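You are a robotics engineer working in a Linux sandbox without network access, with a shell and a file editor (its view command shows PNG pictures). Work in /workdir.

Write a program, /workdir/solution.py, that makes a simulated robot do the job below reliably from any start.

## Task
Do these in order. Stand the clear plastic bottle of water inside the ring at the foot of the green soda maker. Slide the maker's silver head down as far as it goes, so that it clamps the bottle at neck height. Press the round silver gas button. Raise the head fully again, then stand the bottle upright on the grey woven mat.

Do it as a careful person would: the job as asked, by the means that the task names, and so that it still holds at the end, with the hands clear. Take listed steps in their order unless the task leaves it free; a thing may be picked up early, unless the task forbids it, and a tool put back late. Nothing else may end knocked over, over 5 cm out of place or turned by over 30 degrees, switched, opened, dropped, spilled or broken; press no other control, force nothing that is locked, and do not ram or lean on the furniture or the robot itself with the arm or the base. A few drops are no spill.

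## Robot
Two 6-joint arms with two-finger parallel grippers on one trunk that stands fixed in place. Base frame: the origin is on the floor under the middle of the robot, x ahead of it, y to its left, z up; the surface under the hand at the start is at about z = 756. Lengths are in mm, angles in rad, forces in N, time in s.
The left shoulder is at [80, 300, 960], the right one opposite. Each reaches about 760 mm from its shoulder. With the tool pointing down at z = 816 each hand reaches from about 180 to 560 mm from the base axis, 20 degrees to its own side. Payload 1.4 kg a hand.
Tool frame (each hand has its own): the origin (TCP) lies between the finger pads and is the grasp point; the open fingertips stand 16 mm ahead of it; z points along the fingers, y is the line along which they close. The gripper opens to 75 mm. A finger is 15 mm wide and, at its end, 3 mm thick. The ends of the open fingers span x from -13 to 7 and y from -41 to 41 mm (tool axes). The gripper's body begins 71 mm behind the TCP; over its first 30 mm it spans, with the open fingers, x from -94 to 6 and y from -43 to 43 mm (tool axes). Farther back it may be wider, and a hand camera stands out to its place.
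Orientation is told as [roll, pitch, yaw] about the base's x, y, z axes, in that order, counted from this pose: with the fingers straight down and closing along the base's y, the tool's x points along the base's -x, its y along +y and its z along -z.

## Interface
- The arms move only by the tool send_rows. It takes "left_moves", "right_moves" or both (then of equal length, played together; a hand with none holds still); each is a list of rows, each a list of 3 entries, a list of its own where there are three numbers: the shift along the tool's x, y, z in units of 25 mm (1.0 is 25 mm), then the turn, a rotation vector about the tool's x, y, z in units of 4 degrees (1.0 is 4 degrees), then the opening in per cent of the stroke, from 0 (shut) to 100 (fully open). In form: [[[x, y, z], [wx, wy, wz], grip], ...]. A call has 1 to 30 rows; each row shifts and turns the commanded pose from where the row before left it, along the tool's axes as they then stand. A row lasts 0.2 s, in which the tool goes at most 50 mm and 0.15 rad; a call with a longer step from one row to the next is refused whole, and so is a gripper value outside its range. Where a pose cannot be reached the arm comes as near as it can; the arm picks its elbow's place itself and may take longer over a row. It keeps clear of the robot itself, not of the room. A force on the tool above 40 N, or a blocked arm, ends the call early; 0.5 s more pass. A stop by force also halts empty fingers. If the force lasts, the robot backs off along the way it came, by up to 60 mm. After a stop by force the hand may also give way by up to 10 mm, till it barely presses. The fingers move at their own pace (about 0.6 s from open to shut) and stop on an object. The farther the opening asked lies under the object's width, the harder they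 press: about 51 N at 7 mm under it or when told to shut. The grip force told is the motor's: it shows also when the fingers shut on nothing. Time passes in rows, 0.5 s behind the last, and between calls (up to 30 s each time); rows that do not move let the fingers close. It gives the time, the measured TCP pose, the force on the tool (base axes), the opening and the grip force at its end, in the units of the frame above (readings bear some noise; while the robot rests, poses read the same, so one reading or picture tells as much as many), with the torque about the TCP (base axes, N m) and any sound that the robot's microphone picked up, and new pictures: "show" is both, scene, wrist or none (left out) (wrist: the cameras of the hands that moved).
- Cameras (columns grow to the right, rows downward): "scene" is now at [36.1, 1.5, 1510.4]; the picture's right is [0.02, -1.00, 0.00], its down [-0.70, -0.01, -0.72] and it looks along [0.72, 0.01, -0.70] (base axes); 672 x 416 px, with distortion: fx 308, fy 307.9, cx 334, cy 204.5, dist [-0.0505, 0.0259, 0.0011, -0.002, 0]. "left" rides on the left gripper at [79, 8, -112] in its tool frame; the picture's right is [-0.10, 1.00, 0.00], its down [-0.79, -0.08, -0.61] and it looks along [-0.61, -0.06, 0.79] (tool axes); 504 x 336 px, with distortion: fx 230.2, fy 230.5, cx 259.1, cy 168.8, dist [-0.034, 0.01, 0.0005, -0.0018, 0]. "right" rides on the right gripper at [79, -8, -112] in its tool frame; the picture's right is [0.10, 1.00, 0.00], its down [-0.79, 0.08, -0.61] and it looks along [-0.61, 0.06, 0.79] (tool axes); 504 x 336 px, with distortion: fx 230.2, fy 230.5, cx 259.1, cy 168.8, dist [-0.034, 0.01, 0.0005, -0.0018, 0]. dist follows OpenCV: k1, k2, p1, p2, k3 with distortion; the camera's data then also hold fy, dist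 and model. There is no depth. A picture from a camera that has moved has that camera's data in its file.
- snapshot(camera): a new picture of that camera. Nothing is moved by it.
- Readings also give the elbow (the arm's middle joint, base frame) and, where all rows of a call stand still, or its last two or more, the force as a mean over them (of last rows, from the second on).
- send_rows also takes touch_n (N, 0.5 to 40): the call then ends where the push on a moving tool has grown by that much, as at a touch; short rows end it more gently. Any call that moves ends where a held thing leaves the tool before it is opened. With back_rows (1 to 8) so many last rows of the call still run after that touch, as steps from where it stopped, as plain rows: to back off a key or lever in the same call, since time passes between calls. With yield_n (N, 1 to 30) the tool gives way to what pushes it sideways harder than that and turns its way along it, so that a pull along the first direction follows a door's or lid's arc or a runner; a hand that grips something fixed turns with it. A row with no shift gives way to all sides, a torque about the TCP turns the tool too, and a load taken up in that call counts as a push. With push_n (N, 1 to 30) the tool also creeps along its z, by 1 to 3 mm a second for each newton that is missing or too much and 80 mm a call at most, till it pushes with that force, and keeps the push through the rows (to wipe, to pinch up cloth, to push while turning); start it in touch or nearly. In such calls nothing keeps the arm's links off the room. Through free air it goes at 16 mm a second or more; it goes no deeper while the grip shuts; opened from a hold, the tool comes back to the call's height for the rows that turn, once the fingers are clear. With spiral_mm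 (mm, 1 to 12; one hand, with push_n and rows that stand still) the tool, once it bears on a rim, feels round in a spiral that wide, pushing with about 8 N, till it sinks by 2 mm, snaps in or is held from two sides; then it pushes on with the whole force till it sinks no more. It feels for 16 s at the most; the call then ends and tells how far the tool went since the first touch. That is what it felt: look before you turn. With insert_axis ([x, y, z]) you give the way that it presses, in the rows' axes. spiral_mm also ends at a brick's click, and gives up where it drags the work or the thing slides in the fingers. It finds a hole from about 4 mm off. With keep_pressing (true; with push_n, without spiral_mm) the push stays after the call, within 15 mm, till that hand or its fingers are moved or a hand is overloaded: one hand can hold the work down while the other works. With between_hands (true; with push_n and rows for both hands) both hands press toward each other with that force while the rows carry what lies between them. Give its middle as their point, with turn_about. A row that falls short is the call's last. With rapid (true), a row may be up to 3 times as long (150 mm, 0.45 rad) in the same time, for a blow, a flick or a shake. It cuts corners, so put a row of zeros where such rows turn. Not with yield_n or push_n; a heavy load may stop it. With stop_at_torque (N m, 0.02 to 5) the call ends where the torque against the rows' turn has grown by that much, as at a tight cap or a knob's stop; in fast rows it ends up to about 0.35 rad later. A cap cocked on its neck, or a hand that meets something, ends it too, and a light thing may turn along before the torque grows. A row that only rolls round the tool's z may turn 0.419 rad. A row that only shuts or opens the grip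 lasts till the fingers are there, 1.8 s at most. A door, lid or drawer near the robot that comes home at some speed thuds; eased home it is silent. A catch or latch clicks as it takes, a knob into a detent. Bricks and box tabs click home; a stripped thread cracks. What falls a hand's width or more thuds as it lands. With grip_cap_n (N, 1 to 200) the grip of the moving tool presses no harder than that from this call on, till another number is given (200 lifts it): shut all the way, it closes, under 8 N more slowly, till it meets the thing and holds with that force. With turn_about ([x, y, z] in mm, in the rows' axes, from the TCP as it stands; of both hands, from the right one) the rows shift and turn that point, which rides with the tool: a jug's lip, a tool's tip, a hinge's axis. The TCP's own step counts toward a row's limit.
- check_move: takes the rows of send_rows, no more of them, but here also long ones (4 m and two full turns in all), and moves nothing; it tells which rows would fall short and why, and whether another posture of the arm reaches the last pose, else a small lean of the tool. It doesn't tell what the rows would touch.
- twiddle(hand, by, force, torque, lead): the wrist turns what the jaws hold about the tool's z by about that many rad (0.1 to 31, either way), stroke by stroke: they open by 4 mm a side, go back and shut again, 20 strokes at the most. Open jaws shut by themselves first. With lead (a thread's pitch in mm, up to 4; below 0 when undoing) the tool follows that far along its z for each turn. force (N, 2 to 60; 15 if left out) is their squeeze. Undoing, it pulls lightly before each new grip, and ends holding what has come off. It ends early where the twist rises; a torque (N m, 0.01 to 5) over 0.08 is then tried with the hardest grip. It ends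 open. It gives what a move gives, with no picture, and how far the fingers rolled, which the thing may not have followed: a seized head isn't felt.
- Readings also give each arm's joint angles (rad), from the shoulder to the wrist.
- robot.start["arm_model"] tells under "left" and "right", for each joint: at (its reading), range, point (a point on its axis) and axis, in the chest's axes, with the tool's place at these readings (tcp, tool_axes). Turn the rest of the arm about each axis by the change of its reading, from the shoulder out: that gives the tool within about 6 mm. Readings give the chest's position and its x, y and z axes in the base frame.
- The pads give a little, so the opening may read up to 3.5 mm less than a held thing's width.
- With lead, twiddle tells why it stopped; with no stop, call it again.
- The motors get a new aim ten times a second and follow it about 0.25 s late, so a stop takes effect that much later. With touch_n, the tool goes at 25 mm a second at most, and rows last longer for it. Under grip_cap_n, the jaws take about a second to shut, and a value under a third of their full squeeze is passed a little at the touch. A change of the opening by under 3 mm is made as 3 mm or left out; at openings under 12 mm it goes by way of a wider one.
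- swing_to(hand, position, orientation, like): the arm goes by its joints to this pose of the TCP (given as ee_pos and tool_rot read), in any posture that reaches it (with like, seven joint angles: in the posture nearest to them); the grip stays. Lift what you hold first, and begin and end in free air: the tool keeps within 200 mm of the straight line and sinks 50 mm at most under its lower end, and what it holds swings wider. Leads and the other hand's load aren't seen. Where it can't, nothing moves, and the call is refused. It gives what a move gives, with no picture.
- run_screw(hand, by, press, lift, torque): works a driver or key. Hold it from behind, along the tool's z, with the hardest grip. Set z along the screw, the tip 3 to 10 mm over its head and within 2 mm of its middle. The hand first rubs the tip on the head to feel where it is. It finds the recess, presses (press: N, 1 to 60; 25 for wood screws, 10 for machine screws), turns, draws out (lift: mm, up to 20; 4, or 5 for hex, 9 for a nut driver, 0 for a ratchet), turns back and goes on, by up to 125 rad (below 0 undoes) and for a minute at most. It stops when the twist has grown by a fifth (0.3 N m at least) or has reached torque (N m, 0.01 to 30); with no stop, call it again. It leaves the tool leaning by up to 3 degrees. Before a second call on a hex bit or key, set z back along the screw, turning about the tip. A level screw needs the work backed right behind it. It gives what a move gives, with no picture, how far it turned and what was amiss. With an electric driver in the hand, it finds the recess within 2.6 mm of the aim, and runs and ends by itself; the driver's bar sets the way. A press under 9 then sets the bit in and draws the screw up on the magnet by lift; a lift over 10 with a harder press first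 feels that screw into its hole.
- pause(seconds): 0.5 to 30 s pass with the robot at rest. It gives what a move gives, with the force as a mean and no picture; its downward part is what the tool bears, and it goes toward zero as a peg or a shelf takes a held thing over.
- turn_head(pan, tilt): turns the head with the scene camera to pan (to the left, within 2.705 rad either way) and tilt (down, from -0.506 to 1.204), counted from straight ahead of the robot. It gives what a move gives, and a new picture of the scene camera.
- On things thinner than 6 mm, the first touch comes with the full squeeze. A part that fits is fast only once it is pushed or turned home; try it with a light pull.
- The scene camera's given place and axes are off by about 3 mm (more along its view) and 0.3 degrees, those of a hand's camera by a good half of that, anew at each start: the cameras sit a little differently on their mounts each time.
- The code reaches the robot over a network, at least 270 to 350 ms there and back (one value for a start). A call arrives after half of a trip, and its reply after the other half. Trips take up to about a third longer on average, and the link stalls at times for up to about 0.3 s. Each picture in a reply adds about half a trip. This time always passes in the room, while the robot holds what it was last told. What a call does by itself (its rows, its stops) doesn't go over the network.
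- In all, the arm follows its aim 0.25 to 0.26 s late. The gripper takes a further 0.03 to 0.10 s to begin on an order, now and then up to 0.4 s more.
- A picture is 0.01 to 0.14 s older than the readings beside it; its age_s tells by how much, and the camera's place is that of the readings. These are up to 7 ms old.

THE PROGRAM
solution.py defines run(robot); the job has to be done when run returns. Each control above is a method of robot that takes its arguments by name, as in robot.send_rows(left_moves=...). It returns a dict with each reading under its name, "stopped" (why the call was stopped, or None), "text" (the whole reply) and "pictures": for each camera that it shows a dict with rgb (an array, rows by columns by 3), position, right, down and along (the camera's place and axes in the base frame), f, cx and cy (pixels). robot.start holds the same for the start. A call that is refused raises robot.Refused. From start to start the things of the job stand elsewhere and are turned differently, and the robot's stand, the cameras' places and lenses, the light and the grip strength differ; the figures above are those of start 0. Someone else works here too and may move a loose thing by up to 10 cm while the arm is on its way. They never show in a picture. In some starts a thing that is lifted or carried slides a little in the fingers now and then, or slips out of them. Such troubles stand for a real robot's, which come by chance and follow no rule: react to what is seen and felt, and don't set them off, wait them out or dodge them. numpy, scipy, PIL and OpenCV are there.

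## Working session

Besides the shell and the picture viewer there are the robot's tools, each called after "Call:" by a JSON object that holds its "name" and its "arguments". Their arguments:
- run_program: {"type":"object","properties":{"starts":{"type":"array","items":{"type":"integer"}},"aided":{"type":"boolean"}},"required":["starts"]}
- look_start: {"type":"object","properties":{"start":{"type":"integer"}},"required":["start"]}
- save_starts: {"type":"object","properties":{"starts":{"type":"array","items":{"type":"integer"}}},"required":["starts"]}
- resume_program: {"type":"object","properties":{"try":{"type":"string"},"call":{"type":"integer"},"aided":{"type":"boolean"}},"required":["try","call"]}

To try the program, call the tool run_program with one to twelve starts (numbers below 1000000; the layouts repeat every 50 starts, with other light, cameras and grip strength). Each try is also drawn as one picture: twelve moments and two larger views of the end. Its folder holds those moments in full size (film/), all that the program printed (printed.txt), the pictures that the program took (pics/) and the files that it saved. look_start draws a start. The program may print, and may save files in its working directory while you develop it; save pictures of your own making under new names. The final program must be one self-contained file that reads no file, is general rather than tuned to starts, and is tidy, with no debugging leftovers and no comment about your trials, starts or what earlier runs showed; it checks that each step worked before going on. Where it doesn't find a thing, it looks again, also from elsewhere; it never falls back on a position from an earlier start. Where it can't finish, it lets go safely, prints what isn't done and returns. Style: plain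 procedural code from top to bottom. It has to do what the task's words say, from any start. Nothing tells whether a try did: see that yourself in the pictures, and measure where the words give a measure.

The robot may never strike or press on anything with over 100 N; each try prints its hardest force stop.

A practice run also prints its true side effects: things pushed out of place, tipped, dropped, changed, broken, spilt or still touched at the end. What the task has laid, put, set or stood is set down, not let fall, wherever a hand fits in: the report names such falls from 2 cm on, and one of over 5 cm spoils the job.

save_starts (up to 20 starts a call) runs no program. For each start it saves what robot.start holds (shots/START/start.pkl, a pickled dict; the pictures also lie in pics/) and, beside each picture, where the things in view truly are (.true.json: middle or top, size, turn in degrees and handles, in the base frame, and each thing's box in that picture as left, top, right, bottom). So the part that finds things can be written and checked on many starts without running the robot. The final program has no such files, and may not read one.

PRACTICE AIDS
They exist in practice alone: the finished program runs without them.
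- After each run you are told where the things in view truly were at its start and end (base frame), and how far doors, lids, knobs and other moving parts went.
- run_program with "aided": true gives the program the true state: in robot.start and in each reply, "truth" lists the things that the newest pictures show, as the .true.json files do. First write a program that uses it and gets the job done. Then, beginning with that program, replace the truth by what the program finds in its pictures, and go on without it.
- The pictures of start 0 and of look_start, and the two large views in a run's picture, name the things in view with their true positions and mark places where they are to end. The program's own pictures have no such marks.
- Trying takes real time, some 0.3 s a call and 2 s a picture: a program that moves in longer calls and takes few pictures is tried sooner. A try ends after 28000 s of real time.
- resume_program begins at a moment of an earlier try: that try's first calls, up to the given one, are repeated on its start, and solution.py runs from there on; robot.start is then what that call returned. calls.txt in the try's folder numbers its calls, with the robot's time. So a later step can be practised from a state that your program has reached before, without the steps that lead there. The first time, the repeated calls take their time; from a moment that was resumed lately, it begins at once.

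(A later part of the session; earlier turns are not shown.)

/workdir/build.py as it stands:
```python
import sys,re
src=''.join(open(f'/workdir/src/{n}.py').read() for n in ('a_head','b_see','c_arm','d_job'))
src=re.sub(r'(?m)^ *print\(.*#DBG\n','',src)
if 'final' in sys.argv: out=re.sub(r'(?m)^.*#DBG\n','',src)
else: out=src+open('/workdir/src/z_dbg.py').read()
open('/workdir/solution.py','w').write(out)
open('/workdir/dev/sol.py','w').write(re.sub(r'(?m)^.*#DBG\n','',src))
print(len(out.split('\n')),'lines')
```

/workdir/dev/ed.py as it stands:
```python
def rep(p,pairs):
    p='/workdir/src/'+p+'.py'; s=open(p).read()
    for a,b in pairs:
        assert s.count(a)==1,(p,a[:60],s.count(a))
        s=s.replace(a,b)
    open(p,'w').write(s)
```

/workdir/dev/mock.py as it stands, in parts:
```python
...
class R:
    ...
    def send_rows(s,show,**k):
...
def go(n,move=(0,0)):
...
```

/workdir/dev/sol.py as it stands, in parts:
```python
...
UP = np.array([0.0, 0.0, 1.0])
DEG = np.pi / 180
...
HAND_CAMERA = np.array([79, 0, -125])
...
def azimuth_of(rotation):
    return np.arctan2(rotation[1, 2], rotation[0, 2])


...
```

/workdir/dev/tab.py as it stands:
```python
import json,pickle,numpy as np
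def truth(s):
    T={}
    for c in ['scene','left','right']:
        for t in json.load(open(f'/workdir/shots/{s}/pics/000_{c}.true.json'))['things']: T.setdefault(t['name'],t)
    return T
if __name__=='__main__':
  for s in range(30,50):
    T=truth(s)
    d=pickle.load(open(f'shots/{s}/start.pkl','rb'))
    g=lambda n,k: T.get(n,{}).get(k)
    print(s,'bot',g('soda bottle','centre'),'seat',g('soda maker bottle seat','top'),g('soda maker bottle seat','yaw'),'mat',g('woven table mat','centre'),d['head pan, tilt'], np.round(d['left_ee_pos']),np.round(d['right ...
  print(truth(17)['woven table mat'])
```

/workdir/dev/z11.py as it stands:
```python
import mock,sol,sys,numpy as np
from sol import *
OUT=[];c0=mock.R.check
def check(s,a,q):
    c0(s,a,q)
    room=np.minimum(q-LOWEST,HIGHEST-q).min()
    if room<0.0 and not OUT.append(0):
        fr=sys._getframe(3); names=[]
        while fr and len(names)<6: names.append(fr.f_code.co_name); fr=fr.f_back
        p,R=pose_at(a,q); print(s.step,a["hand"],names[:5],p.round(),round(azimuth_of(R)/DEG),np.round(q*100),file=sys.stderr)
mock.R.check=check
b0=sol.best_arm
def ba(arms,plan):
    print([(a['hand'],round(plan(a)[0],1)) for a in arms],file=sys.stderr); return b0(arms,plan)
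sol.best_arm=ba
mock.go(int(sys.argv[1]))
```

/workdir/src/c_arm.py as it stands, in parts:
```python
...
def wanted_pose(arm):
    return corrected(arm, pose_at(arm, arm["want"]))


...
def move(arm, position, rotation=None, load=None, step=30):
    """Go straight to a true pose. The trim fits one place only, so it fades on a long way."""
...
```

```bash
cd /workdir/dev && python - <<'E'
from ed import rep
rep('d_job',[('move(helper, wanted_pose(helper)[0] + UP * 30, step=10)','move(helper, wanted_pose(helper)[0] + UP * 55, step=12)')])
E
cd .. && python build.py && cd dev && sed -i "s/if caller=='push':\n            text/XX/" mock.py && python z11.py 17; python mock.py 2>&1 | cut -c1-200
```

```text
1225 lines
17 [412. 313.] 128c 40p 253s L4.9 L0.0/-15/12 L0.0/0/12 L2.0/-10/5 H1/80/35 L10.8 in113 bottl:q=0 bottl:told=0 bottl:-miss=-43 lower:told=0 bottl:head=-2 
0 [512. -70.] 130c 40p 258s R1.6 R0.0/60/12 R0.0/45/12 R2.9/55/-1 H1/-55/35 L1.8 in153 
1 [ 512. -120.] 130c 40p 256s R1.0 R0.0/60/12 R0.0/45/12 R2.1/55/-1 H1/-55/35 L2.9 in162 
2 [512. -70.] 130c 40p 256s R2.5 R0.0/60/12 R0.0/45/12 R2.9/55/-1 H1/-55/35 L1.8 in153 
3 [562. -20.] 130c 40p 256s R1.4 R0.0/60/12 R1.6/35/6 R4.9/60/-5 H1/-55/35 L1.3 in160 press:-lag=-73 
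4 [ 512. -120.] 130c 40p 256s R1.2 R0.0/60/12 R0.0/45/12 R2.1/55/-1 H1/-55/35 L2.9 in162 
5 [512. -70.] 130c 40p 257s R2.5 R0.0/60/12 R0.0/45/12 R2.9/55/-1 H1/-55/35 L1.8 in153 
6 [512. -70.] 130c 40p 257s R2.1 R0.0/60/12 R0.0/45/12 R2.9/55/-1 H1/-55/35 L1.8 in153 surve:bot=1 
7 [512. -70.] 130c 40p 257s R1.7 R0.0/60/12 R0.0/45/12 R2.9/55/-1 H1/-55/35 L1.8 in153 
8 [512. -20.] 130c 40p 258s R3.0 R0.0/60/12 R0.0/45/12 R3.7/65/-3 H1/-55/35 L1.6 in162 raise:col=17 bottl:q=4 
9 [562. -70.] 130c 40p 258s R1.8 R0.0/60/12 R0.8/35/10 R4.1/60/-5 H1/-55/35 L2.3 in155 
10 [512. -20.] 130c 40p 257s R1.6 R0.0/60/12 R0.0/45/12 R3.7/65/-3 H1/-55/35 L1.5 in162 raise:col=17 bottl:q=4 
11 [ 562. -120.] 130c 40p 257s R1.0 R0.0/60/12 R0.4/35/12 R3.6/55/-3 H1/-55/35 L3.4 in160 
12 [562. -70.] 130c 40p 256s R1.2 R0.0/60/12 R0.8/35/10 R4.1/60/-5 H1/-55/35 L2.3 in155 
13 [512. -70.] 130c 40p 257s R2.9 R0.0/60/12 R0.0/45/12 R2.9/55/-1 H1/-55/35 L1.8 in153 surve:bot=0 
14 [512. -20.] 130c 40p 256s R2.6 R0.0/60/12 R0.0/45/12 R3.7/65/-3 H1/-55/35 L1.6 in162 raise:col=17 bottl:q=4 
15 [562. -70.] 130c 40p 256s R1.4 R0.0/60/12 R0.8/35/10 R4.1/60/-5 H1/-55/35 L2.3 in155 
16 [562. -70.] 130c 40p 256s R1.4 R0.0/60/12 R0.8/35/10 R4.1/60/-5 H1/-55/35 L2.3 in155 
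17 [412. 313.] 128c 40p 253s L4.9 L0.0/-15/12 L0.0/0/12 L2.0/-10/5 H1/80/35 L10.8 in113 bottl:q=0 bottl:told=0 bottl:-miss=-43 lower:told=0 bottl:head=-2 
18 [562. -70.] 130c 40p 257s R1.5 R0.0/60/12 R0.8/35/10 R4.0/60/-5 H1/-55/35 L2.3 in155 
19 [ 512. -120.] 130c 40p 258s R1.6 R0.0/60/12 R0.0/45/12 R2.1/55/-1 H1/-55/35 L2.9 in162 
20 [512. -70.] 130c 40p 257s R1.5 R0.0/60/12 R0.0/45/12 R2.9/55/-1 H1/-55/35 L1.8 in153 
21 [512. -70.] 130c 40p 258s R3.5 R0.0/60/12 R0.0/45/12 R2.9/55/-1 H1/-55/35 L1.8 in153 surve:bot=0 
22 [512. -70.] 130c 40p 258s R1.9 R0.0/60/12 R0.0/45/12 R2.9/55/-1 H1/-55/35 L1.8 in153 
23 [562. -70.] 130c 40p 257s R1.4 R0.0/60/12 R0.8/35/10 R4.1/60/-5 H1/-55/35 L2.3 in155 
24 [512. -70.] 130c 40p 257s R2.4 R0.0/60/12 R0.0/45/12 R2.9/55/-1 H1/-55/35 L1.8 in153 
25 [512. -70.] 130c 40p 257s R1.5 R0.0/60/12 R0.0/45/12 R2.9/55/-1 H1/-55/35 L1.8 in153 
26 [512. -70.] 130c 40p 256s R2.1 R0.0/60/12 R0.0/45/12 R2.9/55/-1 H1/-55/35 L1.8 in153 
27 [562. -70.] 130c 40p 256s R1.0 R0.0/60/12 R0.8/35/10 R4.1/60/-5 H1/-55/35 L2.3 in155 
28 [512. -20.] 130c 40p 258s R1.8 R0.0/60/12 R0.0/45/12 R3.7/65/-3 H1/-55/35 L1.6 in162 raise:col=17 bottl:q=4 
29 [ 562. -120.] 130c 40p 256s R1.4 R0.0/60/12 R0.4/35/12 R3.6/55/-3 H1/-55/35 L3.4 in160 
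30 [562. -70.] 130c 40p 256s R1.0 R0.0/60/12 R0.8/35/10 R4.0/60/-5 H1/-55/35 L2.3 in155 
31 [ 512. -120.] 130c 40p 256s R1.2 R0.0/60/12 R0.0/45/12 R2.1/55/-1 H1/-55/35 L2.9 in162 surve:bot=8 
32 [512. -70.] 130c 40p 257s R3.2 R0.0/60/12 R0.0/45/12 R2.9/55/-1 H1/-55/35 L1.8 in153 
33 [512. -20.] 130c 40p 256s R2.2 R0.0/60/12 R0.0/45/12 R3.7/65/-3 H1/-55/35 L1.6 in162 raise:col=17 bottl:q=4 
34 [562. -70.] 130c 40p 257s R1.8 R0.0/60/12 R0.8/35/10 R4.1/60/-5 H1/-55/35 L2.3 in155 
35 [512. -70.] 130c 40p 257s R2.5 R0.0/60/12 R0.0/45/12 R2.9/55/-1 H1/-55/35 L1.8 in153 surve:bot=0 
36 [ 512. -120.] 130c 40p 258s R2.0 R0.0/60/12 R0.0/45/12 R2.1/55/-1 H1/-55/35 L2.9 in162 
37 [512. -20.] 130c 40p 257s R1.2 R0.0/60/12 R0.0/45/12 R3.7/65/-3 H1/-55/35 L1.6 in162 raise:col=17 bottl:q=4 
38 [562. -70.] 130c 40p 258s R2.0 R0.0/60/12 R0.8/35/10 R4.1/60/-5 H1/-55/35 L2.3 in155 
39 [ 562. -120.] 130c 40p 256s R1.2 R0.0/60/12 R0.4/35/12 R3.6/55/-3 H1/-55/35 L3.4 in160 
40 [562. -20.] 130c 40p 256s R1.8 R0.0/60/12 R1.6/35/6 R4.9/60/-5 H1/-55/35 L1.3 in160 press:-lag=-73 
41 [ 512. -120.] 130c 40p 257s R1.4 R0.0/60/12 R0.0/45/12 R2.1/55/-1 H1/-55/35 L2.9 in162 
42 [512. -20.] 130c 40p 258s R3.6 R0.0/60/12 R0.0/45/12 R3.7/65/-3 H1/-55/35 L1.6 in162 raise:col=17 bottl:q=4 
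43 [512. -70.] 130c 40p 258s R3.3 R0.0/60/12 R0.0/45/12 R2.9/55/-1 H1/-55/35 L1.8 in153 surve:bot=0 
44 [512. -70.] 130c 40p 257s R1.7 R0.0/60/12 R0.0/45/12 R2.9/55/-1 H1/-55/35 L1.8 in153 
45 [ 512. -120.] 130c 40p 258s R5.3 R0.0/60/12 R0.0/45/12 R2.1/55/-1 H1/-55/35 L2.9 in162 surve:bot=2 
46 [512. -70.] 130c 40p 257s R1.5 R0.0/60/12 R0.0/45/12 R2.9/55/-1 H1/-55/35 L1.8 in153 
47 [562. -70.] 130c 40p 256s R1.4 R0.0/60/12 R0.8/35/10 R4.0/60/-5 H1/-55/35 L2.3 in155 
48 [512. -70.] 130c 40p 258s R2.5 R0.0/60/12 R0.0/45/12 R2.9/55/-1 H1/-55/35 L1.8 in153 surve:bot=0 
49 [ 512. -120.] 130c 40p 256s R1.2 R0.0/60/12 R0.0/45/12 R2.1/55/-1 H1/-55/35 L2.9 in162 [('right', np.float64(22.7)), ('left', np.float64(4.9))]
[('right', np.float64(24.7)), ('left', np.float64(0.0))]
[('right', np.float64(62.9)), ('left', np.float64(0.0))]
[('right', np.float64(63.9)), ('left', np.float64(2.0))]
[('right', np.float64(85.8)), ('left', np.float64(10.8))]
```

```bash
cd /workdir/dev && cat > z29.py <<'E'
import mock,sol,sys,numpy as np
from sol import *
np.set_printoptions(precision=0,suppress=True,linewidth=220)
s0=mock.R.send_rows
def sr(s,show,**k):
    return None
p0=sol.follow
def follow(arm,poses,load=None,trim=None):
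    fr=sys._getframe(1); names=[]
    while fr and len(names)<3: names.append(fr.f_code.co_name); fr=fr.f_back
    r=arm['robot']; old=dict(r.S); r.S={}
    p0(arm,poses,load,trim)
    S={k[1]:v for k,v in r.S.items()}
    for k,v in r.S.items(): old[k]=min(old.get(k,1e9),v)
    r.S=old; p,R=wanted_pose(arm)
    print(r.step[:9],arm['hand'][0],'<'.join(names),p,'az%.0f dip%.0f'%(azimuth_of(R)/DEG,-np.arcsin(R[2,2])/DEG),arm['want']*100,{k:round(v) for k,v in S.items() if k in('head','q','-miss','-dip')},'cam',p+R@HAND_CAMERA,file=sys.stderr)
sol.follow=follow
src=open('mock.py').read()
mock.R.send_rows.__code__
mock.go(int(sys.argv[1]))
E
python z29.py 17 2>&1 | sed 's/np.float64//g' | cut -c1-210
```

```text
bottle_in l move<home_in<face_maker [ 282.  313. 1121.] az0 dip10 [  20. -114.  238.   50.  -19.    3.] {'head': 70, 'q': 39, '-miss': 0, '-dip': 0} cam [ 145.  313. 1065.]
bottle_in l move<travel<take_bottle [ 282.  313. 1121.] az-0 dip10 [  20. -114.  238.   50.  -19.    3.] {'head': 70, 'q': 39, '-miss': 0, '-dip': 0} cam [ 145.  313. 1065.]
bottle_in l move<travel<take_bottle [ 375.   69. 1115.] az0 dip-2 [-100.  -24.  233.  -58.  100.    5.] {'head': 41, 'q': 40, '-miss': 0, '-dip': 0} cam [ 253.   69. 1032.]
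bottle_in l move<home_in<take_bottle [375.  69. 967.] az0 dip-2 [-100.   20.  265. -135.  100.    5.] {'head': 152, 'q': 18, '-miss': 0, '-dip': 0} cam [253.  69. 884.]
bottle_in l move<home_in<take_bottle [423.  69. 967.] az0 dip-2 [ -87.   28.  253. -130.   87.    4.] {'head': 156, 'q': 19, '-miss': 0, '-dip': 0} cam [301.  69. 884.]
bottle_in l move<take_bottle<bottle_into_ring [445.  69. 967.] az-0 dip-2 [ -82.   32.  247. -127.   82.    4.] {'head': 153, 'q': 24, '-miss': 0, '-dip': 0} cam [323.  69. 884.]
bottle_in l move<bear<take_bottle [445.  69. 981.] az0 dip-2 [ -82.   25.  246. -119.   82.    4.] {'head': 153, 'q': 27, '-miss': 0, '-dip': 0} cam [323.  69. 898.]
bottle_in l carry<bottle_into_ring<f [354. 185. 987.] az-15 dip-2 [-50. -55. 305. -96.  24.   1.] {'head': 78, 'q': 0, '-miss': -8, '-dip': 0} cam [236. 216. 904.]
bottle_in l move<bear<bottle_into_ring [ 350.  187. 1001.] az-15 dip-2 [-50. -69. 302. -79.  24.   1.] {'head': 74, 'q': 0, '-miss': 0, '-dip': 0} cam [232. 219. 918.]
bottle_in l move<bear<hover_over [ 350.  187. 1001.] az-15 dip-2 [-50. -69. 302. -79.  24.   1.] {'head': 74, 'q': 3, '-miss': 0, '-dip': 0} cam [232. 219. 918.]
bottle_in l move<bear<hover_over [ 397.  317. 1003.] az-15 dip-5 [  34.  -31.  295. -119.  -60.   -7.] {'head': 6, 'q': 1, '-miss': 0, '-dip': 0} cam [284. 347. 913.]
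bottle_in l move<touch_down<bottle_into_ring [397. 317. 989.] az-15 dip-5 [  34.  -20.  298. -132.  -60.   -7.] {'head': 10, 'q': 6, '-miss': 0, '-dip': 0} cam [284. 347. 899.]
bottle_in l move<touch_down<bottle_into_ring [397. 317. 989.] az-15 dip-5 [  34.  -18.  299. -135.  -60.   -7.] {'head': 19, 'q': 6, '-miss': 0, '-dip': 0} cam [284. 347. 899.]
bottle_in l move<back_off<let_go [ 302.  362. 1028.] az-15 dip-5 [  93.  -79.  305.  -95. -118.  -24.] {'head': 31, 'q': 0, '-miss': -43, '-dip': 0} cam [189. 392. 937.]
lower_hea l move<travel<lower_head [ 302.  362. 1146.] az-15 dip-5 [  93.  -92.  259.  -36. -118.  -24.] {'head': 52, 'q': 9, '-miss': 0, '-dip': 0} cam [ 189.  392. 1055.]
lower_hea l move<travel<lower_head [ 419.  320. 1146.] az-15 dip12 [ 28. -48. 210.  19. -53.  12.] {'head': 30, 'q': 36, '-miss': 0, '-dip': 0} cam [ 285.  356. 1095.]
lower_hea l move<lower_head<f [ 419.  320. 1116.] az-15 dip12 [ 28. -49. 223.   8. -53.  12.] {'head': 0, 'q': 82, '-miss': 0, '-dip': 0} cam [ 285.  356. 1065.]
lower_hea l move<lower_head<f [ 419.  320. 1146.] az-15 dip12 [ 28. -48. 210.  19. -53.  12.] {'head': 54, 'q': 86, '-miss': 0, '-dip': 0} cam [ 285.  356. 1095.]
lower_hea l move<back_off<lower_head [ 313.  349. 1146.] az-15 dip12 [ 70. -77. 218.  53. -93.  29.] {'head': 68, 'q': 47, '-miss': 0, '-dip': 0} cam [ 179.  384. 1095.]
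press_but l move<travel<press_button [ 313.  349. 1184.] az-15 dip12 [ 70. -71. 200.  64. -93.  29.] {'head': 108, 'q': 47, '-miss': 0, '-dip': 0} cam [ 179.  384. 1132.]
press_but l move<travel<press_button [ 389.  396. 1184.] az0 dip12 [ 50. -51. 196.  35. -49.  11.] {'head': 108, 'q': 56, '-miss': 0, '-dip': 0} cam [ 251.  396. 1132.]
press_but l move<press_button<f [ 389.  396. 1184.] az0 dip12 [ 50. -51. 196.  35. -49.  11.] {'head': 108, 'q': 91, '-miss': 0, '-dip': 0} cam [ 251.  396. 1132.]
press_but l move<press_button<f [ 479.  396. 1184.] az0 dip12 [ 35. -21. 178.  22. -34.   8.] {'head': 61, 'q': 93, '-miss': 0, '-dip': 0} cam [ 341.  396. 1132.]
press_but l move<press_button<f [ 479.  396. 1164.] az0 dip12 [ 35. -22. 188.  14. -34.   8.] {'head': 43, 'q': 106, '-miss': 0, '-dip': 0} cam [ 341.  396. 1112.]
press_but l move<press_button<f [ 479.  396. 1164.] az0 dip12 [ 35. -23. 189.  13. -34.   8.] {'head': 43, 'q': 106, '-miss': 0, '-dip': 0} cam [ 341.  396. 1112.]
press_but l move<press_button<f [ 479.  396. 1188.] az0 dip12 [ 35. -20. 176.  24. -34.   8.] {'head': 48, 'q': 106, '-miss': 0, '-dip': 0} cam [ 341.  396. 1137.]
press_but l move<back_off<press_button [ 279.  396. 1188.] az0 dip12 [ 97. -76. 198.  71. -94.  30.] {'head': 69, 'q': 46, '-miss': 0, '-dip': 0} cam [ 141.  396. 1137.]
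raise_hea r move<home_in<face_maker [ 389.  185. 1063.] az80 dip10 [ 83.  42. 159. -24.  56. -11.] {'head': 70, 'q': 84, '-miss': 0, '-dip': 0} cam [ 366.   50. 1007.]
raise_hea r move<travel<steady_maker [ 389.  185. 1115.] az80 dip10 [ 83.  40. 141.  -4.  56. -11.] {'head': 74, 'q': 84, '-miss': 0, '-dip': 0} cam [ 366.   50. 1059.]
raise_hea r move<travel<steady_maker [ 388.  119. 1115.] az80 dip12 [ 63.  33. 164. -11.  74. 137.] {'head': 92, 'q': 66, '-miss': 0, '-dip': 0} cam [ 289.   12. 1141.]
raise_hea r move<home_in<steady_maker [388. 119. 988.] az80 dip18 [ 64.  48. 185. -34.  71. 129.] {'head': 126, 'q': 66, '-miss': 0, '-dip': 0} cam [ 290.   16. 1026.]
raise_hea r move<steady_maker<sm [396. 163. 829.] az80 dip35 [ 74.  88. 159. -17.  53. 115.] {'head': 127, 'q': 71, '-miss': 0, '-dip': 0} cam [300.  76. 900.]
raise_hea r move<steady_maker<sm [410. 242. 809.] az80 dip35 [ 83. 116. 112.  -1.  46. 122.] {'head': 128, 'q': 67, '-miss': 0, '-dip': 0} cam [314. 155. 880.]
raise_hea r move<steady_maker<sm [410. 242. 789.] az80 dip35 [ 83. 121. 111.  -5.  46. 122.] {'head': 131, 'q': 66, '-miss': 0, '-dip': 0} cam [314. 155. 860.]
raise_hea l move<home_in<raise_head [ 309.  374. 1026.] az-10 dip5 [ 100.  -54.  289.  -55. -117. -136.] {'head': 55, 'q': 16, '-miss': 0, '-dip': 0} cam [ 172.  318. 1037.]
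raise_hea l move<home_in<raise_head [ 353.  366. 1026.] az-10 dip5 [  79.  -39.  285.  -74.  -96. -145.] {'head': 23, 'q': 17, '-miss': 0, '-dip': 0} cam [ 217.  310. 1037.]
raise_hea l move<raise_head<f [ 417.  355. 1026.] az-10 dip5 [  56.  -16.  271.  -87.  -73. -149.] {'head': 17, 'q': 22, '-miss': 0, '-dip': 0} cam [ 281.  299. 1037.]
raise_hea l move<raise_head<f [ 417.  355. 1041.] az-10 dip5 [  56.  -21.  268.  -78.  -73. -149.] {'head': 2, 'q': 34, '-miss': 0, '-dip': 0} cam [ 281.  299. 1052.]
raise_hea l move<raise_head<f [ 417.  355. 1087.] az-10 dip5 [  56.  -34.  255.  -52.  -73. -149.] {'head': -10, 'q': 41, '-miss': 0, '-dip': 0} cam [ 281.  299. 1098.]
raise_hea l move<back_off<raise_head [ 299.  376. 1087.] az-10 dip5 [ 106.  -71.  268.  -14. -122. -133.] {'head': 14, 'q': 18, '-miss': 0, '-dip': 0} cam [ 162.  319. 1098.]
raise_hea r move<raise_head<f [410. 242. 844.] az80 dip35 [ 83. 109. 111.   6.  46. 122.] {'head': 147, 'q': 66, '-miss': 0, '-dip': 0} cam [314. 155. 915.]
raise_hea r move<back_off<withdraw [391. 134. 844.] az80 dip35 [ 70.  78. 172. -18.  56. 112.] {'head': 153, 'q': 75, '-miss': 0, '-dip': 0} cam [295.  47. 915.]
raise_hea r move<withdraw<raise_head [ 391.  134. 1115.] az80 dip12 [ 66.  37. 159. -10.  72. 138.] {'head': 111, 'q': 68, '-miss': 0, '-dip': 0} cam [ 292.   27. 1141.]
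bottle_on l move<travel<take_bottle [ 299.  376. 1115.] az-10 dip5 [ 106.  -72.  257.   -2. -122. -133.] {'head': 67, 'q': 18, '-miss': 0, '-dip': 0} cam [ 162.  319. 1126.]
bottle_on l move<travel<take_bottle [ 301.  333. 1115.] az-10 dip12 [ 59. -95. 236.  45. -74.  20.] {'head': 53, 'q': 19, '-miss': 0, '-dip': 0} cam [ 164.  357. 1064.]
bottle_on l move<home_in<take_bottle [301. 333. 988.] az-10 dip12 [  59. -111.  289.    7.  -74.   20.] {'head': 50, 'q': 16, '-miss': 0, '-dip': 0} cam [164. 357. 936.]
bottle_on l move<home_in<take_bottle [387. 317. 988.] az-10 dip12 [ 25. -57. 279. -42. -41.   9.] {'head': 16, 'q': 16, '-miss': 0, '-dip': 0} cam [251. 341. 936.]
bottle_on l move<take_bottle<bottle_onto_mat [409. 314. 987.] az-10 dip12 [ 20. -45. 274. -50. -37.   8.] {'head': 2, 'q': 27, '-miss': 0, '-dip': 0} cam [272. 338. 936.]
bottle_on l move<bear<take_bottle [ 371.  320. 1005.] az-10 dip2 [ 32. -68. 293. -66. -49.   1.] {'head': -2, 'q': 11, '-miss': 0, '-dip': 0} cam [246. 342. 929.]
bottle_on l move<bear<lift_out [ 341.  356. 1005.] az-10 dip2 [ 62. -77. 295. -58. -80.   3.] {'head': 20, 'q': 9, '-miss': 0, '-dip': 0} cam [216. 378. 929.]
bottle_on l move<bear<lift_out [ 319.  421. 1001.] az-10 dip12 [  94.  -59.  267.   -5. -107.   40.] {'head': 44, 'q': 12, '-miss': 0, '-dip': 0} cam [182. 445. 950.]
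bottle_on l move<bear<lift_out [319. 421. 981.] az-10 dip12 [  94.  -56.  274.  -16. -107.   40.] {'head': 88, 'q': 31, '-miss': 0, '-dip': 0} cam [182. 445. 930.]
bottle_on l carry<bottle_onto_mat<f [257. 535. 981.] az20 dip12 [129. -51. 275. -31. -92.  28.] {'head': 104, 'q': 29, '-miss': 0, '-dip': 0} cam [127. 488. 930.]
bottle_on l move<bear<bottle_onto_mat [257. 535. 981.] az20 dip12 [129. -51. 275. -31. -92.  28.] {'head': 204, 'q': 30, '-miss': 0, '-dip': 0} cam [127. 488. 930.]
bottle_on l move<touch_down<bottle_onto_mat [257. 535. 970.] az20 dip12 [129. -48. 278. -38. -92.  28.] {'head': 204, 'q': 26, '-miss': 0, '-dip': 0} cam [127. 488. 919.]
bottle_on l move<touch_down<bottle_onto_mat [257. 535. 971.] az20 dip12 [129. -47. 279. -40. -92.  28.] {'head': 204, 'q': 26, '-miss': 0, '-dip': 0} cam [127. 488. 919.]
bottle_on l move<back_off<let_go [201. 515. 971.] az20 dip12 [ 160.  -63.  278.    2. -119.   56.] {'head': 198, 'q': 21, '-miss': 0, '-dip': 0} cam [ 70. 468. 919.]
bottle_on l move<back_off<withdraw [172. 505. 971.] az20 dip12 [ 178.  -59.  268.   49. -132.   99.] {'head': 222, 'q': 8, '-miss': 0, '-dip': 0} cam [ 42. 458. 919.]
bottle_on l move<withdraw<bottle_onto_mat [ 172.  505. 1115.] az20 dip12 [ 178.  -58.  209.  106. -132.   99.] {'head': 217, 'q': 8, '-miss': 0, '-dip': 0} cam [  42.  458. 1064.]
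17 [412. 313.] 128c 40p 253s L4.9 L0.0/-15/12 L0.0/0/12 L2.0/-10/5 H1/80/35 L10.8 in113 bottl:q=0 bottl:told=0 bottl:-miss=-43 lower:told=0 bottl:head=-2 
```

```bash
cd /workdir; ls; wc -l src/*.py solution.py; cat src/a_head.py
```

```text
build.py
dev
pics
runs
shots
solution.py
src
src_v1
src_v2
src_v3
src_v4
start0
v
    56 src/a_head.py
   272 src/b_see.py
   260 src/c_arm.py
   595 src/d_job.py
    43 src/z_dbg.py
  1224 solution.py
  2450 total
"""Fizz a bottle of water in the soda maker, then stand it on the mat.

The head camera finds the maker, the bottle and the mat by fitting outlines to picture edges.
The same fit in a hand's camera tells where that hand truly is, as its readings are off.
Lengths are in mm, angles in rad, forces in N.
"""
import contextlib
import itertools
import warnings

import cv2
import numpy as np
from scipy.ndimage import gaussian_filter
from scipy.spatial.transform import Rotation

UP = np.array([0.0, 0.0, 1.0])
DEG = np.pi / 180
RNG = np.random.default_rng(0)
TABLE = 756.5

# The maker in its own frame: origin in the middle of the ring, x toward the column.
# Each part is a rounded block: middle x, half length, half width, corner radius, bottom, top.
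FOOT = (53, 115, 65, 42, -20, 0)
COLUMN = (118, 44.5, 50, 28.5, 0, 370)
HEAD = (12.5, 60, 44.5, 30, 286, 329.5)
BUTTON = (118, 19.5, 19.5, 19.4, 370, 377)
HEAD_TRAVEL = 58
SEAT = TABLE - FOOT[4]

# The bottle's wall from the bottom up: height, radius.
BOTTLE = ((5, 39), (150, 39.5), (199, 22), (225, 21.7))
NECK = 211
BOTTLE_WEIGHT = 6.2

# Handling it: the neck sits near the fingertips and leans back, so that the hand passes under the head.
GRIP_AHEAD = 3
LEAN = 4.5 * DEG
HOVER = 14
FOOT_BERTH = 104
TIP_BELOW_TCP = 10

# The arm's six driven joints: their range, kept short of singular poses, their stiffness in N mm per rad,
# and how far friction leaves them behind. Under a load the hand sags by FLEX mm per N more than the motors read.
LOWEST = np.array([-2.58, -1.53, 0.45, -1.53, -1.4, -2.06])
HIGHEST = np.array([2.58, 2.05, 3.05, 1.53, 1.4, 2.06])
STIFFNESS = np.array([80e3, 80e3, 80e3, 11e3, 11e3, 11e3])
FRICTION = np.array([3, 9, 9, 6, 4, 2]) / 1000
FLEX = 0.4
HARDEST = 36
SHOULDER_OUT, UPPER_ARM, FOREARM, ELBOW_BEND, WRIST = 20, 264, 252.3, 0.24, 73.9
WRIST_TO_TCP = np.array([43.6, 0, 166.6])
FINGERS_DOWN = np.diag([-1.0, 1.0, -1.0])
FOLDED = [-0.35, 1.6, 0.3, 0, 0]
HAND_CAMERA = np.array([79, 0, -125])
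TRUNK_CORNER = np.array([200, 460, 935])
SAFE_HEIGHT = 1115
```

```bash
cd /workdir; cat src/c_arm.py
```

```text
# ---------------------------------------------------------------- the arm's geometry

def aim(azimuth, dip=0.0, roll=0.0):
    """The tool's axes with the fingers along an azimuth, dipped below the level and rolled."""
    return turn_by(UP * azimuth) @ turn_by([0, dip - np.pi / 2, 0]) @ FINGERS_DOWN @ turn_by(UP * roll)


def azimuth_of(rotation):
    return np.arctan2(rotation[1, 2], rotation[0, 2])


def turn_between(first, second):
    return Rotation.from_matrix(first.T @ second).as_rotvec()


def pose_at(arm, joints):
    out = heading(joints[0])
    side = np.cross(UP, out)
    upper, fore, link = (out * np.sin(a) + UP * np.cos(a) for a in np.cumsum(joints[1:4]) - [0, ELBOW_BEND, 0])
    z = link * np.cos(joints[4]) + side * np.sin(joints[4])
    x = turn_by(z * joints[5]) @ np.cross(side, link)
    rotation = np.c_[x, np.cross(z, x), z]
    wrist = arm["shoulder"] + SHOULDER_OUT * out + UPPER_ARM * upper + FOREARM * fore + WRIST * link
    return wrist + rotation @ WRIST_TO_TCP, rotation


def joints_for(arm, position, rotation):
    x, _, z = rotation.T
    wrist = position - rotation @ WRIST_TO_TCP - arm["shoulder"]
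    swing = np.arctan2(wrist[1], wrist[0])
    out = heading(swing)
    side = np.cross(UP, out)
    link = z - side * (z @ side)
    link /= np.linalg.norm(link)
    ahead, above = (wrist - WRIST * link) @ out - SHOULDER_OUT, (wrist - WRIST * link)[2]
    bend = np.arccos(np.clip((ahead ** 2 + above ** 2 - UPPER_ARM ** 2 - FOREARM ** 2) / (2 * UPPER_ARM * FOREARM), -1, 1))
    bend = np.clip(bend, LOWEST[2] - ELBOW_BEND, HIGHEST[2] - ELBOW_BEND)
    lean = np.arctan2(ahead, above) - np.arctan2(FOREARM * np.sin(bend), UPPER_ARM + FOREARM * np.cos(bend))
    pitch = (np.arctan2(link @ out, link[2]) - lean - bend - ELBOW_BEND + np.pi) % (2 * np.pi) - np.pi
    unrolled = np.cross(side, link)
    roll = np.arctan2(np.cross(unrolled, x) @ z, unrolled @ x)
    return np.array([swing, lean, bend + ELBOW_BEND, pitch, np.arcsin(np.clip(z @ side, -1, 1)), roll])


def per_newton(arm, joints):
    """What the soft joints must be told on top, for the tool to push upward with one newton."""
    heights = np.array([pose_at(arm, joints + step)[0][2] for step in 1e-4 * np.eye(6)])
    return (heights - pose_at(arm, joints)[0][2]) / 1e-4 / STIFFNESS


def read_pose(arm):
    reply, hand = arm["reply"], arm["hand"]
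    return np.array(reply[hand + "_ee_pos"]), Rotation.from_euler("xyz", reply[hand + "_tool_rot"]).as_matrix() @ FINGERS_DOWN


def corrected(arm, pose):
    """Where the tool truly is when the motors read this pose."""
    return pose[0] + arm["shift"] - UP * FLEX * arm["load"], arm["turn"] @ pose[1]


def true_pose(arm):
    return corrected(arm, read_pose(arm))


def wanted_pose(arm):
    return corrected(arm, pose_at(arm, arm["want"]))


def joints_to_reach(arm, position, rotation, load=0.0):
    return joints_for(arm, position - arm["shift"] + UP * FLEX * load, arm["turn"].T @ rotation)


def strain(arm, position, rotation, load=0.0, shove=0.0):
    """Zero for an easy pose. It grows toward the ends of the joints' range, near the trunk, and where a lasting load
    or a brief shove makes the arm trail its command so far that the robot would take it for blocked."""
    joints = joints_to_reach(arm, position, rotation)
    told = joints + (load + shove) * per_newton(arm, joints) if load or shove else joints
    reached = pose_at(arm, joints)[0]
    room = np.minimum([joints, told] - LOWEST, HIGHEST - [joints, told]).min()
    missed = np.linalg.norm(reached + arm["shift"] - position)
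    cramped = (TRUNK_CORNER - abs(position + rotation @ HAND_CAMERA)).min()
    trail = np.linalg.norm(pose_at(arm, told)[0] - reached) if load else 0
    outstretched = np.linalg.norm((position - arm["shoulder"])[:2]) - 660 if load else 0
    blocked = max(0, trail - 52) / 5 + max(0, trail - 64) + 100 * max(0, abs(told - joints)[1] - 0.16)
    return 30 * max(0, 0.15 - room) + 200 * max(0, 0.03 - room) + (missed + max(0, cramped, outstretched)) / 3 + blocked


# ---------------------------------------------------------------- moving

def new_arm(robot, hand, side):
    arm = dict(robot=robot, hand=hand, side=side, reply=robot.start, grip=100,
               shoulder=np.array(robot.start["chest position"]) + [60, -300 * side, 0],
               shift=np.zeros(3), turn=np.eye(3), sighted=False, parked=False, clicked=False, hold=None)
    start_from(arm, joints_for(arm, *read_pose(arm)))
    return arm


def start_from(arm, joints):
    arm.update(want=joints, sent=joints, load=0.0, trim=np.zeros(6), drag=np.zeros(6))


def swing(arm, joints):
    """Go to these joint angles outright, so that the robot's command and the one kept here agree."""
    position, rotation = pose_at(arm, joints)
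    with warnings.catch_warnings():
        warnings.simplefilter("ignore")
        angles = Rotation.from_matrix(rotation @ FINGERS_DOWN).as_euler("xyz")
    arm["reply"] = arm["robot"].swing_to(hand=arm["hand"], position=position.tolist(), orientation=angles.tolist())
    start_from(arm, joints)


def rows_between(arm, first, last):
    for count in range(1, 200):
        poses = [pose_at(arm, joints) for joints in np.linspace(first, last, count + 1)]
        steps = [((b[0] - a[0]) @ a[1], turn_between(a[1], b[1])) for a, b in zip(poses, poses[1:])]
        if all(np.linalg.norm(shift) < 48 and np.linalg.norm(turn) < 0.145 for shift, turn in steps):
            break
    return [[(shift / 25).tolist(), (turn / (4 * DEG)).tolist(), arm["grip"]] for shift, turn in steps]


def play(*parts):
    """Command one arm or both, each given with a list of joint angles, a row each.
    Raises RuntimeError if the robot stops."""
    rows = {}
    for arm, path in parts:
        path = np.clip([arm["sent"], *path], LOWEST, HIGHEST)
        rows[arm["hand"]] = [row for first, last in zip(path, path[1:]) for row in rows_between(arm, first, last)]
        arm.update(sent=path[-1], parked=False)
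    count = max(map(len, rows.values()))
    for arm, _ in parts:
        rows[arm["hand"]] += [[[0, 0, 0], [0, 0, 0], arm["grip"]]] * (count - len(rows[arm["hand"]]))
    for k in range(0, count, 30):
        reply = parts[0][0]["robot"].send_rows(**{hand + "_moves": rows[hand][k:k + 30] for hand in rows}, show="none")
        for arm, _ in parts:
            arm.update(reply=reply, clicked=arm["clicked"] or "heard: click" in reply["text"])
            note("play", arm)  #DBG
            if reply["stopped"]:
                start_from(arm, joints_for(arm, *read_pose(arm)))
        if reply["stopped"]:
            raise RuntimeError(reply["stopped"])


def follow(arm, poses, load=None, trim=None):
    """Lead the tool through true poses while the load it is to bear and the joints' trim change evenly.
    Each joint is led by its friction. Where the wrist can't bend far enough, the fingers dip."""
    loads = np.linspace(arm["load"], arm["load"] if load is None else load, len(poses) + 1)[1:]
    trims = np.linspace(arm["trim"], arm["trim"] if trim is None else trim, len(poses) + 1)[1:]
    want, drag, path = arm["want"], arm["drag"], []
    for (position, rotation), load, trim in zip(poses, loads, trims):
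        across, last, last_drag = np.cross(UP, rotation[:, 2]), want, drag
        for dip in np.arange(0, 30) * DEG:
            want = joints_to_reach(arm, position, turn_by(across * dip) @ rotation, load)
            drag = np.clip(last_drag + 3 * (want - last), -FRICTION, FRICTION)
            told = want + load * per_newton(arm, want) + trim + drag
            if (abs(told) < HIGHEST)[3:].all():
                break
        else:
            raise RuntimeError("the wrist can't bend that far")
        path.append(told)
    arm.update(want=want, load=load, trim=trim, drag=drag)
    play((arm, path))


def move(arm, position, rotation=None, load=None, step=30):
    """Go straight to a true pose. The trim fits one place only, so it fades on a long way."""
    start, start_rotation = wanted_pose(arm)
    turn = np.zeros(3) if rotation is None else turn_between(start_rotation, rotation)
    way = np.linalg.norm(position - start)
    change = 0 if load is None else abs(load - arm["load"])
    count = int(max(way / step, np.linalg.norm(turn) / 0.12, change / 1.2)) + 2
    poses = [(start + (position - start) * s, start_rotation @ turn_by(turn * s)) for s in np.linspace(0, 1, count + 1)[1:]]
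    follow(arm, poses, load, arm["trim"] * (way < 45 and change == 0))


def settle(arm, within=1.5):
    """Trim out what friction and load keep the joints short of their aim."""
    for _ in range(3):
        (position, rotation), (goal, goal_rotation) = read_pose(arm), pose_at(arm, arm["want"])
        if np.linalg.norm(position - goal) < within and np.linalg.norm(turn_between(rotation, goal_rotation)) < within * 0.7 * DEG:
            return
        short = arm["want"] - joints_for(arm, position, rotation)
        arm["drag"] = np.clip(arm["drag"] + 1.5 * short, -FRICTION, FRICTION)
        follow(arm, [wanted_pose(arm)] * 2, trim=np.clip(arm["trim"] + 0.7 * short, -0.04, 0.04))


def set_grip(arm, grip):
    if grip != arm["grip"]:
        arm["grip"] = grip
        play((arm, [arm["sent"]] * 3))


def push(arm, direction, travel, force, helpers=()):
    """Push straight up (1) or down (-1) from about touching, a little harder each time, while a helper bears down.
    Tells whether it came to an end within the travel: a click, or a stop that the hardest push doesn't move.
    The robot cuts a hard push short, so a stroke may take several."""
    position, rotation = wanted_pose(arm)
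    start, height, arm["load"] = position[2], position[2], 0.0
    rests = [(helper, helper["want"] + helper["trim"], per_newton(helper, helper["want"])) for helper in helpers]
    for _ in range(16):
        arm["want"] = joints_to_reach(arm, np.r_[position[:2], height], rotation)
        ramp = np.linspace(2.5, force, int(force / 5) + 2)
        loads = np.r_[ramp[1:], [force] * 4, ramp[-2::-1]]
        with contextlib.suppress(RuntimeError):
            play((arm, arm["want"] + arm["trim"] + np.outer(direction * loads, per_newton(arm, arm["want"]))),
                 *[(helper, rest - np.outer(1 + 0.55 * loads, upward)) for helper, rest, upward in rests])
        height, before = true_pose(arm)[0][2], height
        gone, gained = direction * (height - start), direction * (height - before)
        note("push", arm, force=force, gone=gone, clicked=arm["clicked"], stop=arm["reply"]["stopped"], hp=[true_pose(h)[0] for h in helpers])  #DBG
        if arm["clicked"] or (force == HARDEST and gained < 1):
            return True
        if gone > travel + 15:
            break
        force = min(force + 3 * (gained < 15), HARDEST)
    return False


def park(arm):
    """Fold the arm high up and turn it to its own side, out of the picture."""
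    if arm["parked"]:
        return
    if read_pose(arm)[0][2] < 1050:
        play((arm, [arm["sent"] - [0, 0.7, 0, 0, 0, 0]]))
    play((arm, [np.r_[arm["sent"][0], FOLDED]]))
    swing(arm, np.r_[-0.8 * arm["side"], FOLDED])
    arm["parked"] = True


def overhead(position, rotation):
    """The pose at the safe height over a pose. The fingers dip little there, or it would be out of reach."""
    excess = max(0, -np.arcsin(rotation[2, 2]) - 12 * DEG)
    return np.r_[position[:2], max(position[2], SAFE_HEIGHT)], turn_by(excess * heading(azimuth_of(rotation) - np.pi / 2)) @ rotation


def travel(arms, arm, position, rotation):
    """Bring a hand over a pose at the safe height, with the other of these arms parked."""
    for other in arms:
        if other is not arm:
            park(other)
    above, rotation = overhead(position, rotation)
    if arm["parked"]:
        arm["want"] = joints_to_reach(arm, above, rotation)
        play((arm, [np.r_[arm["want"][0], FOLDED], arm["want"]]))
    else:
        here, here_rotation = wanted_pose(arm)
        move(arm, *overhead(np.r_[here[:2], max(here[2], above[2])], here_rotation))
        move(arm, above, rotation)


def withdraw(arm, distance):
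    """Draw the hand back, then up, and park it."""
    back_off(arm, distance)
    move(arm, *overhead(*wanted_pose(arm)))
    park(arm)


def back_off(arm, distance):
    position, rotation = wanted_pose(arm)
    move(arm, position - distance * heading(azimuth_of(rotation)), load=0.0, step=15)
```

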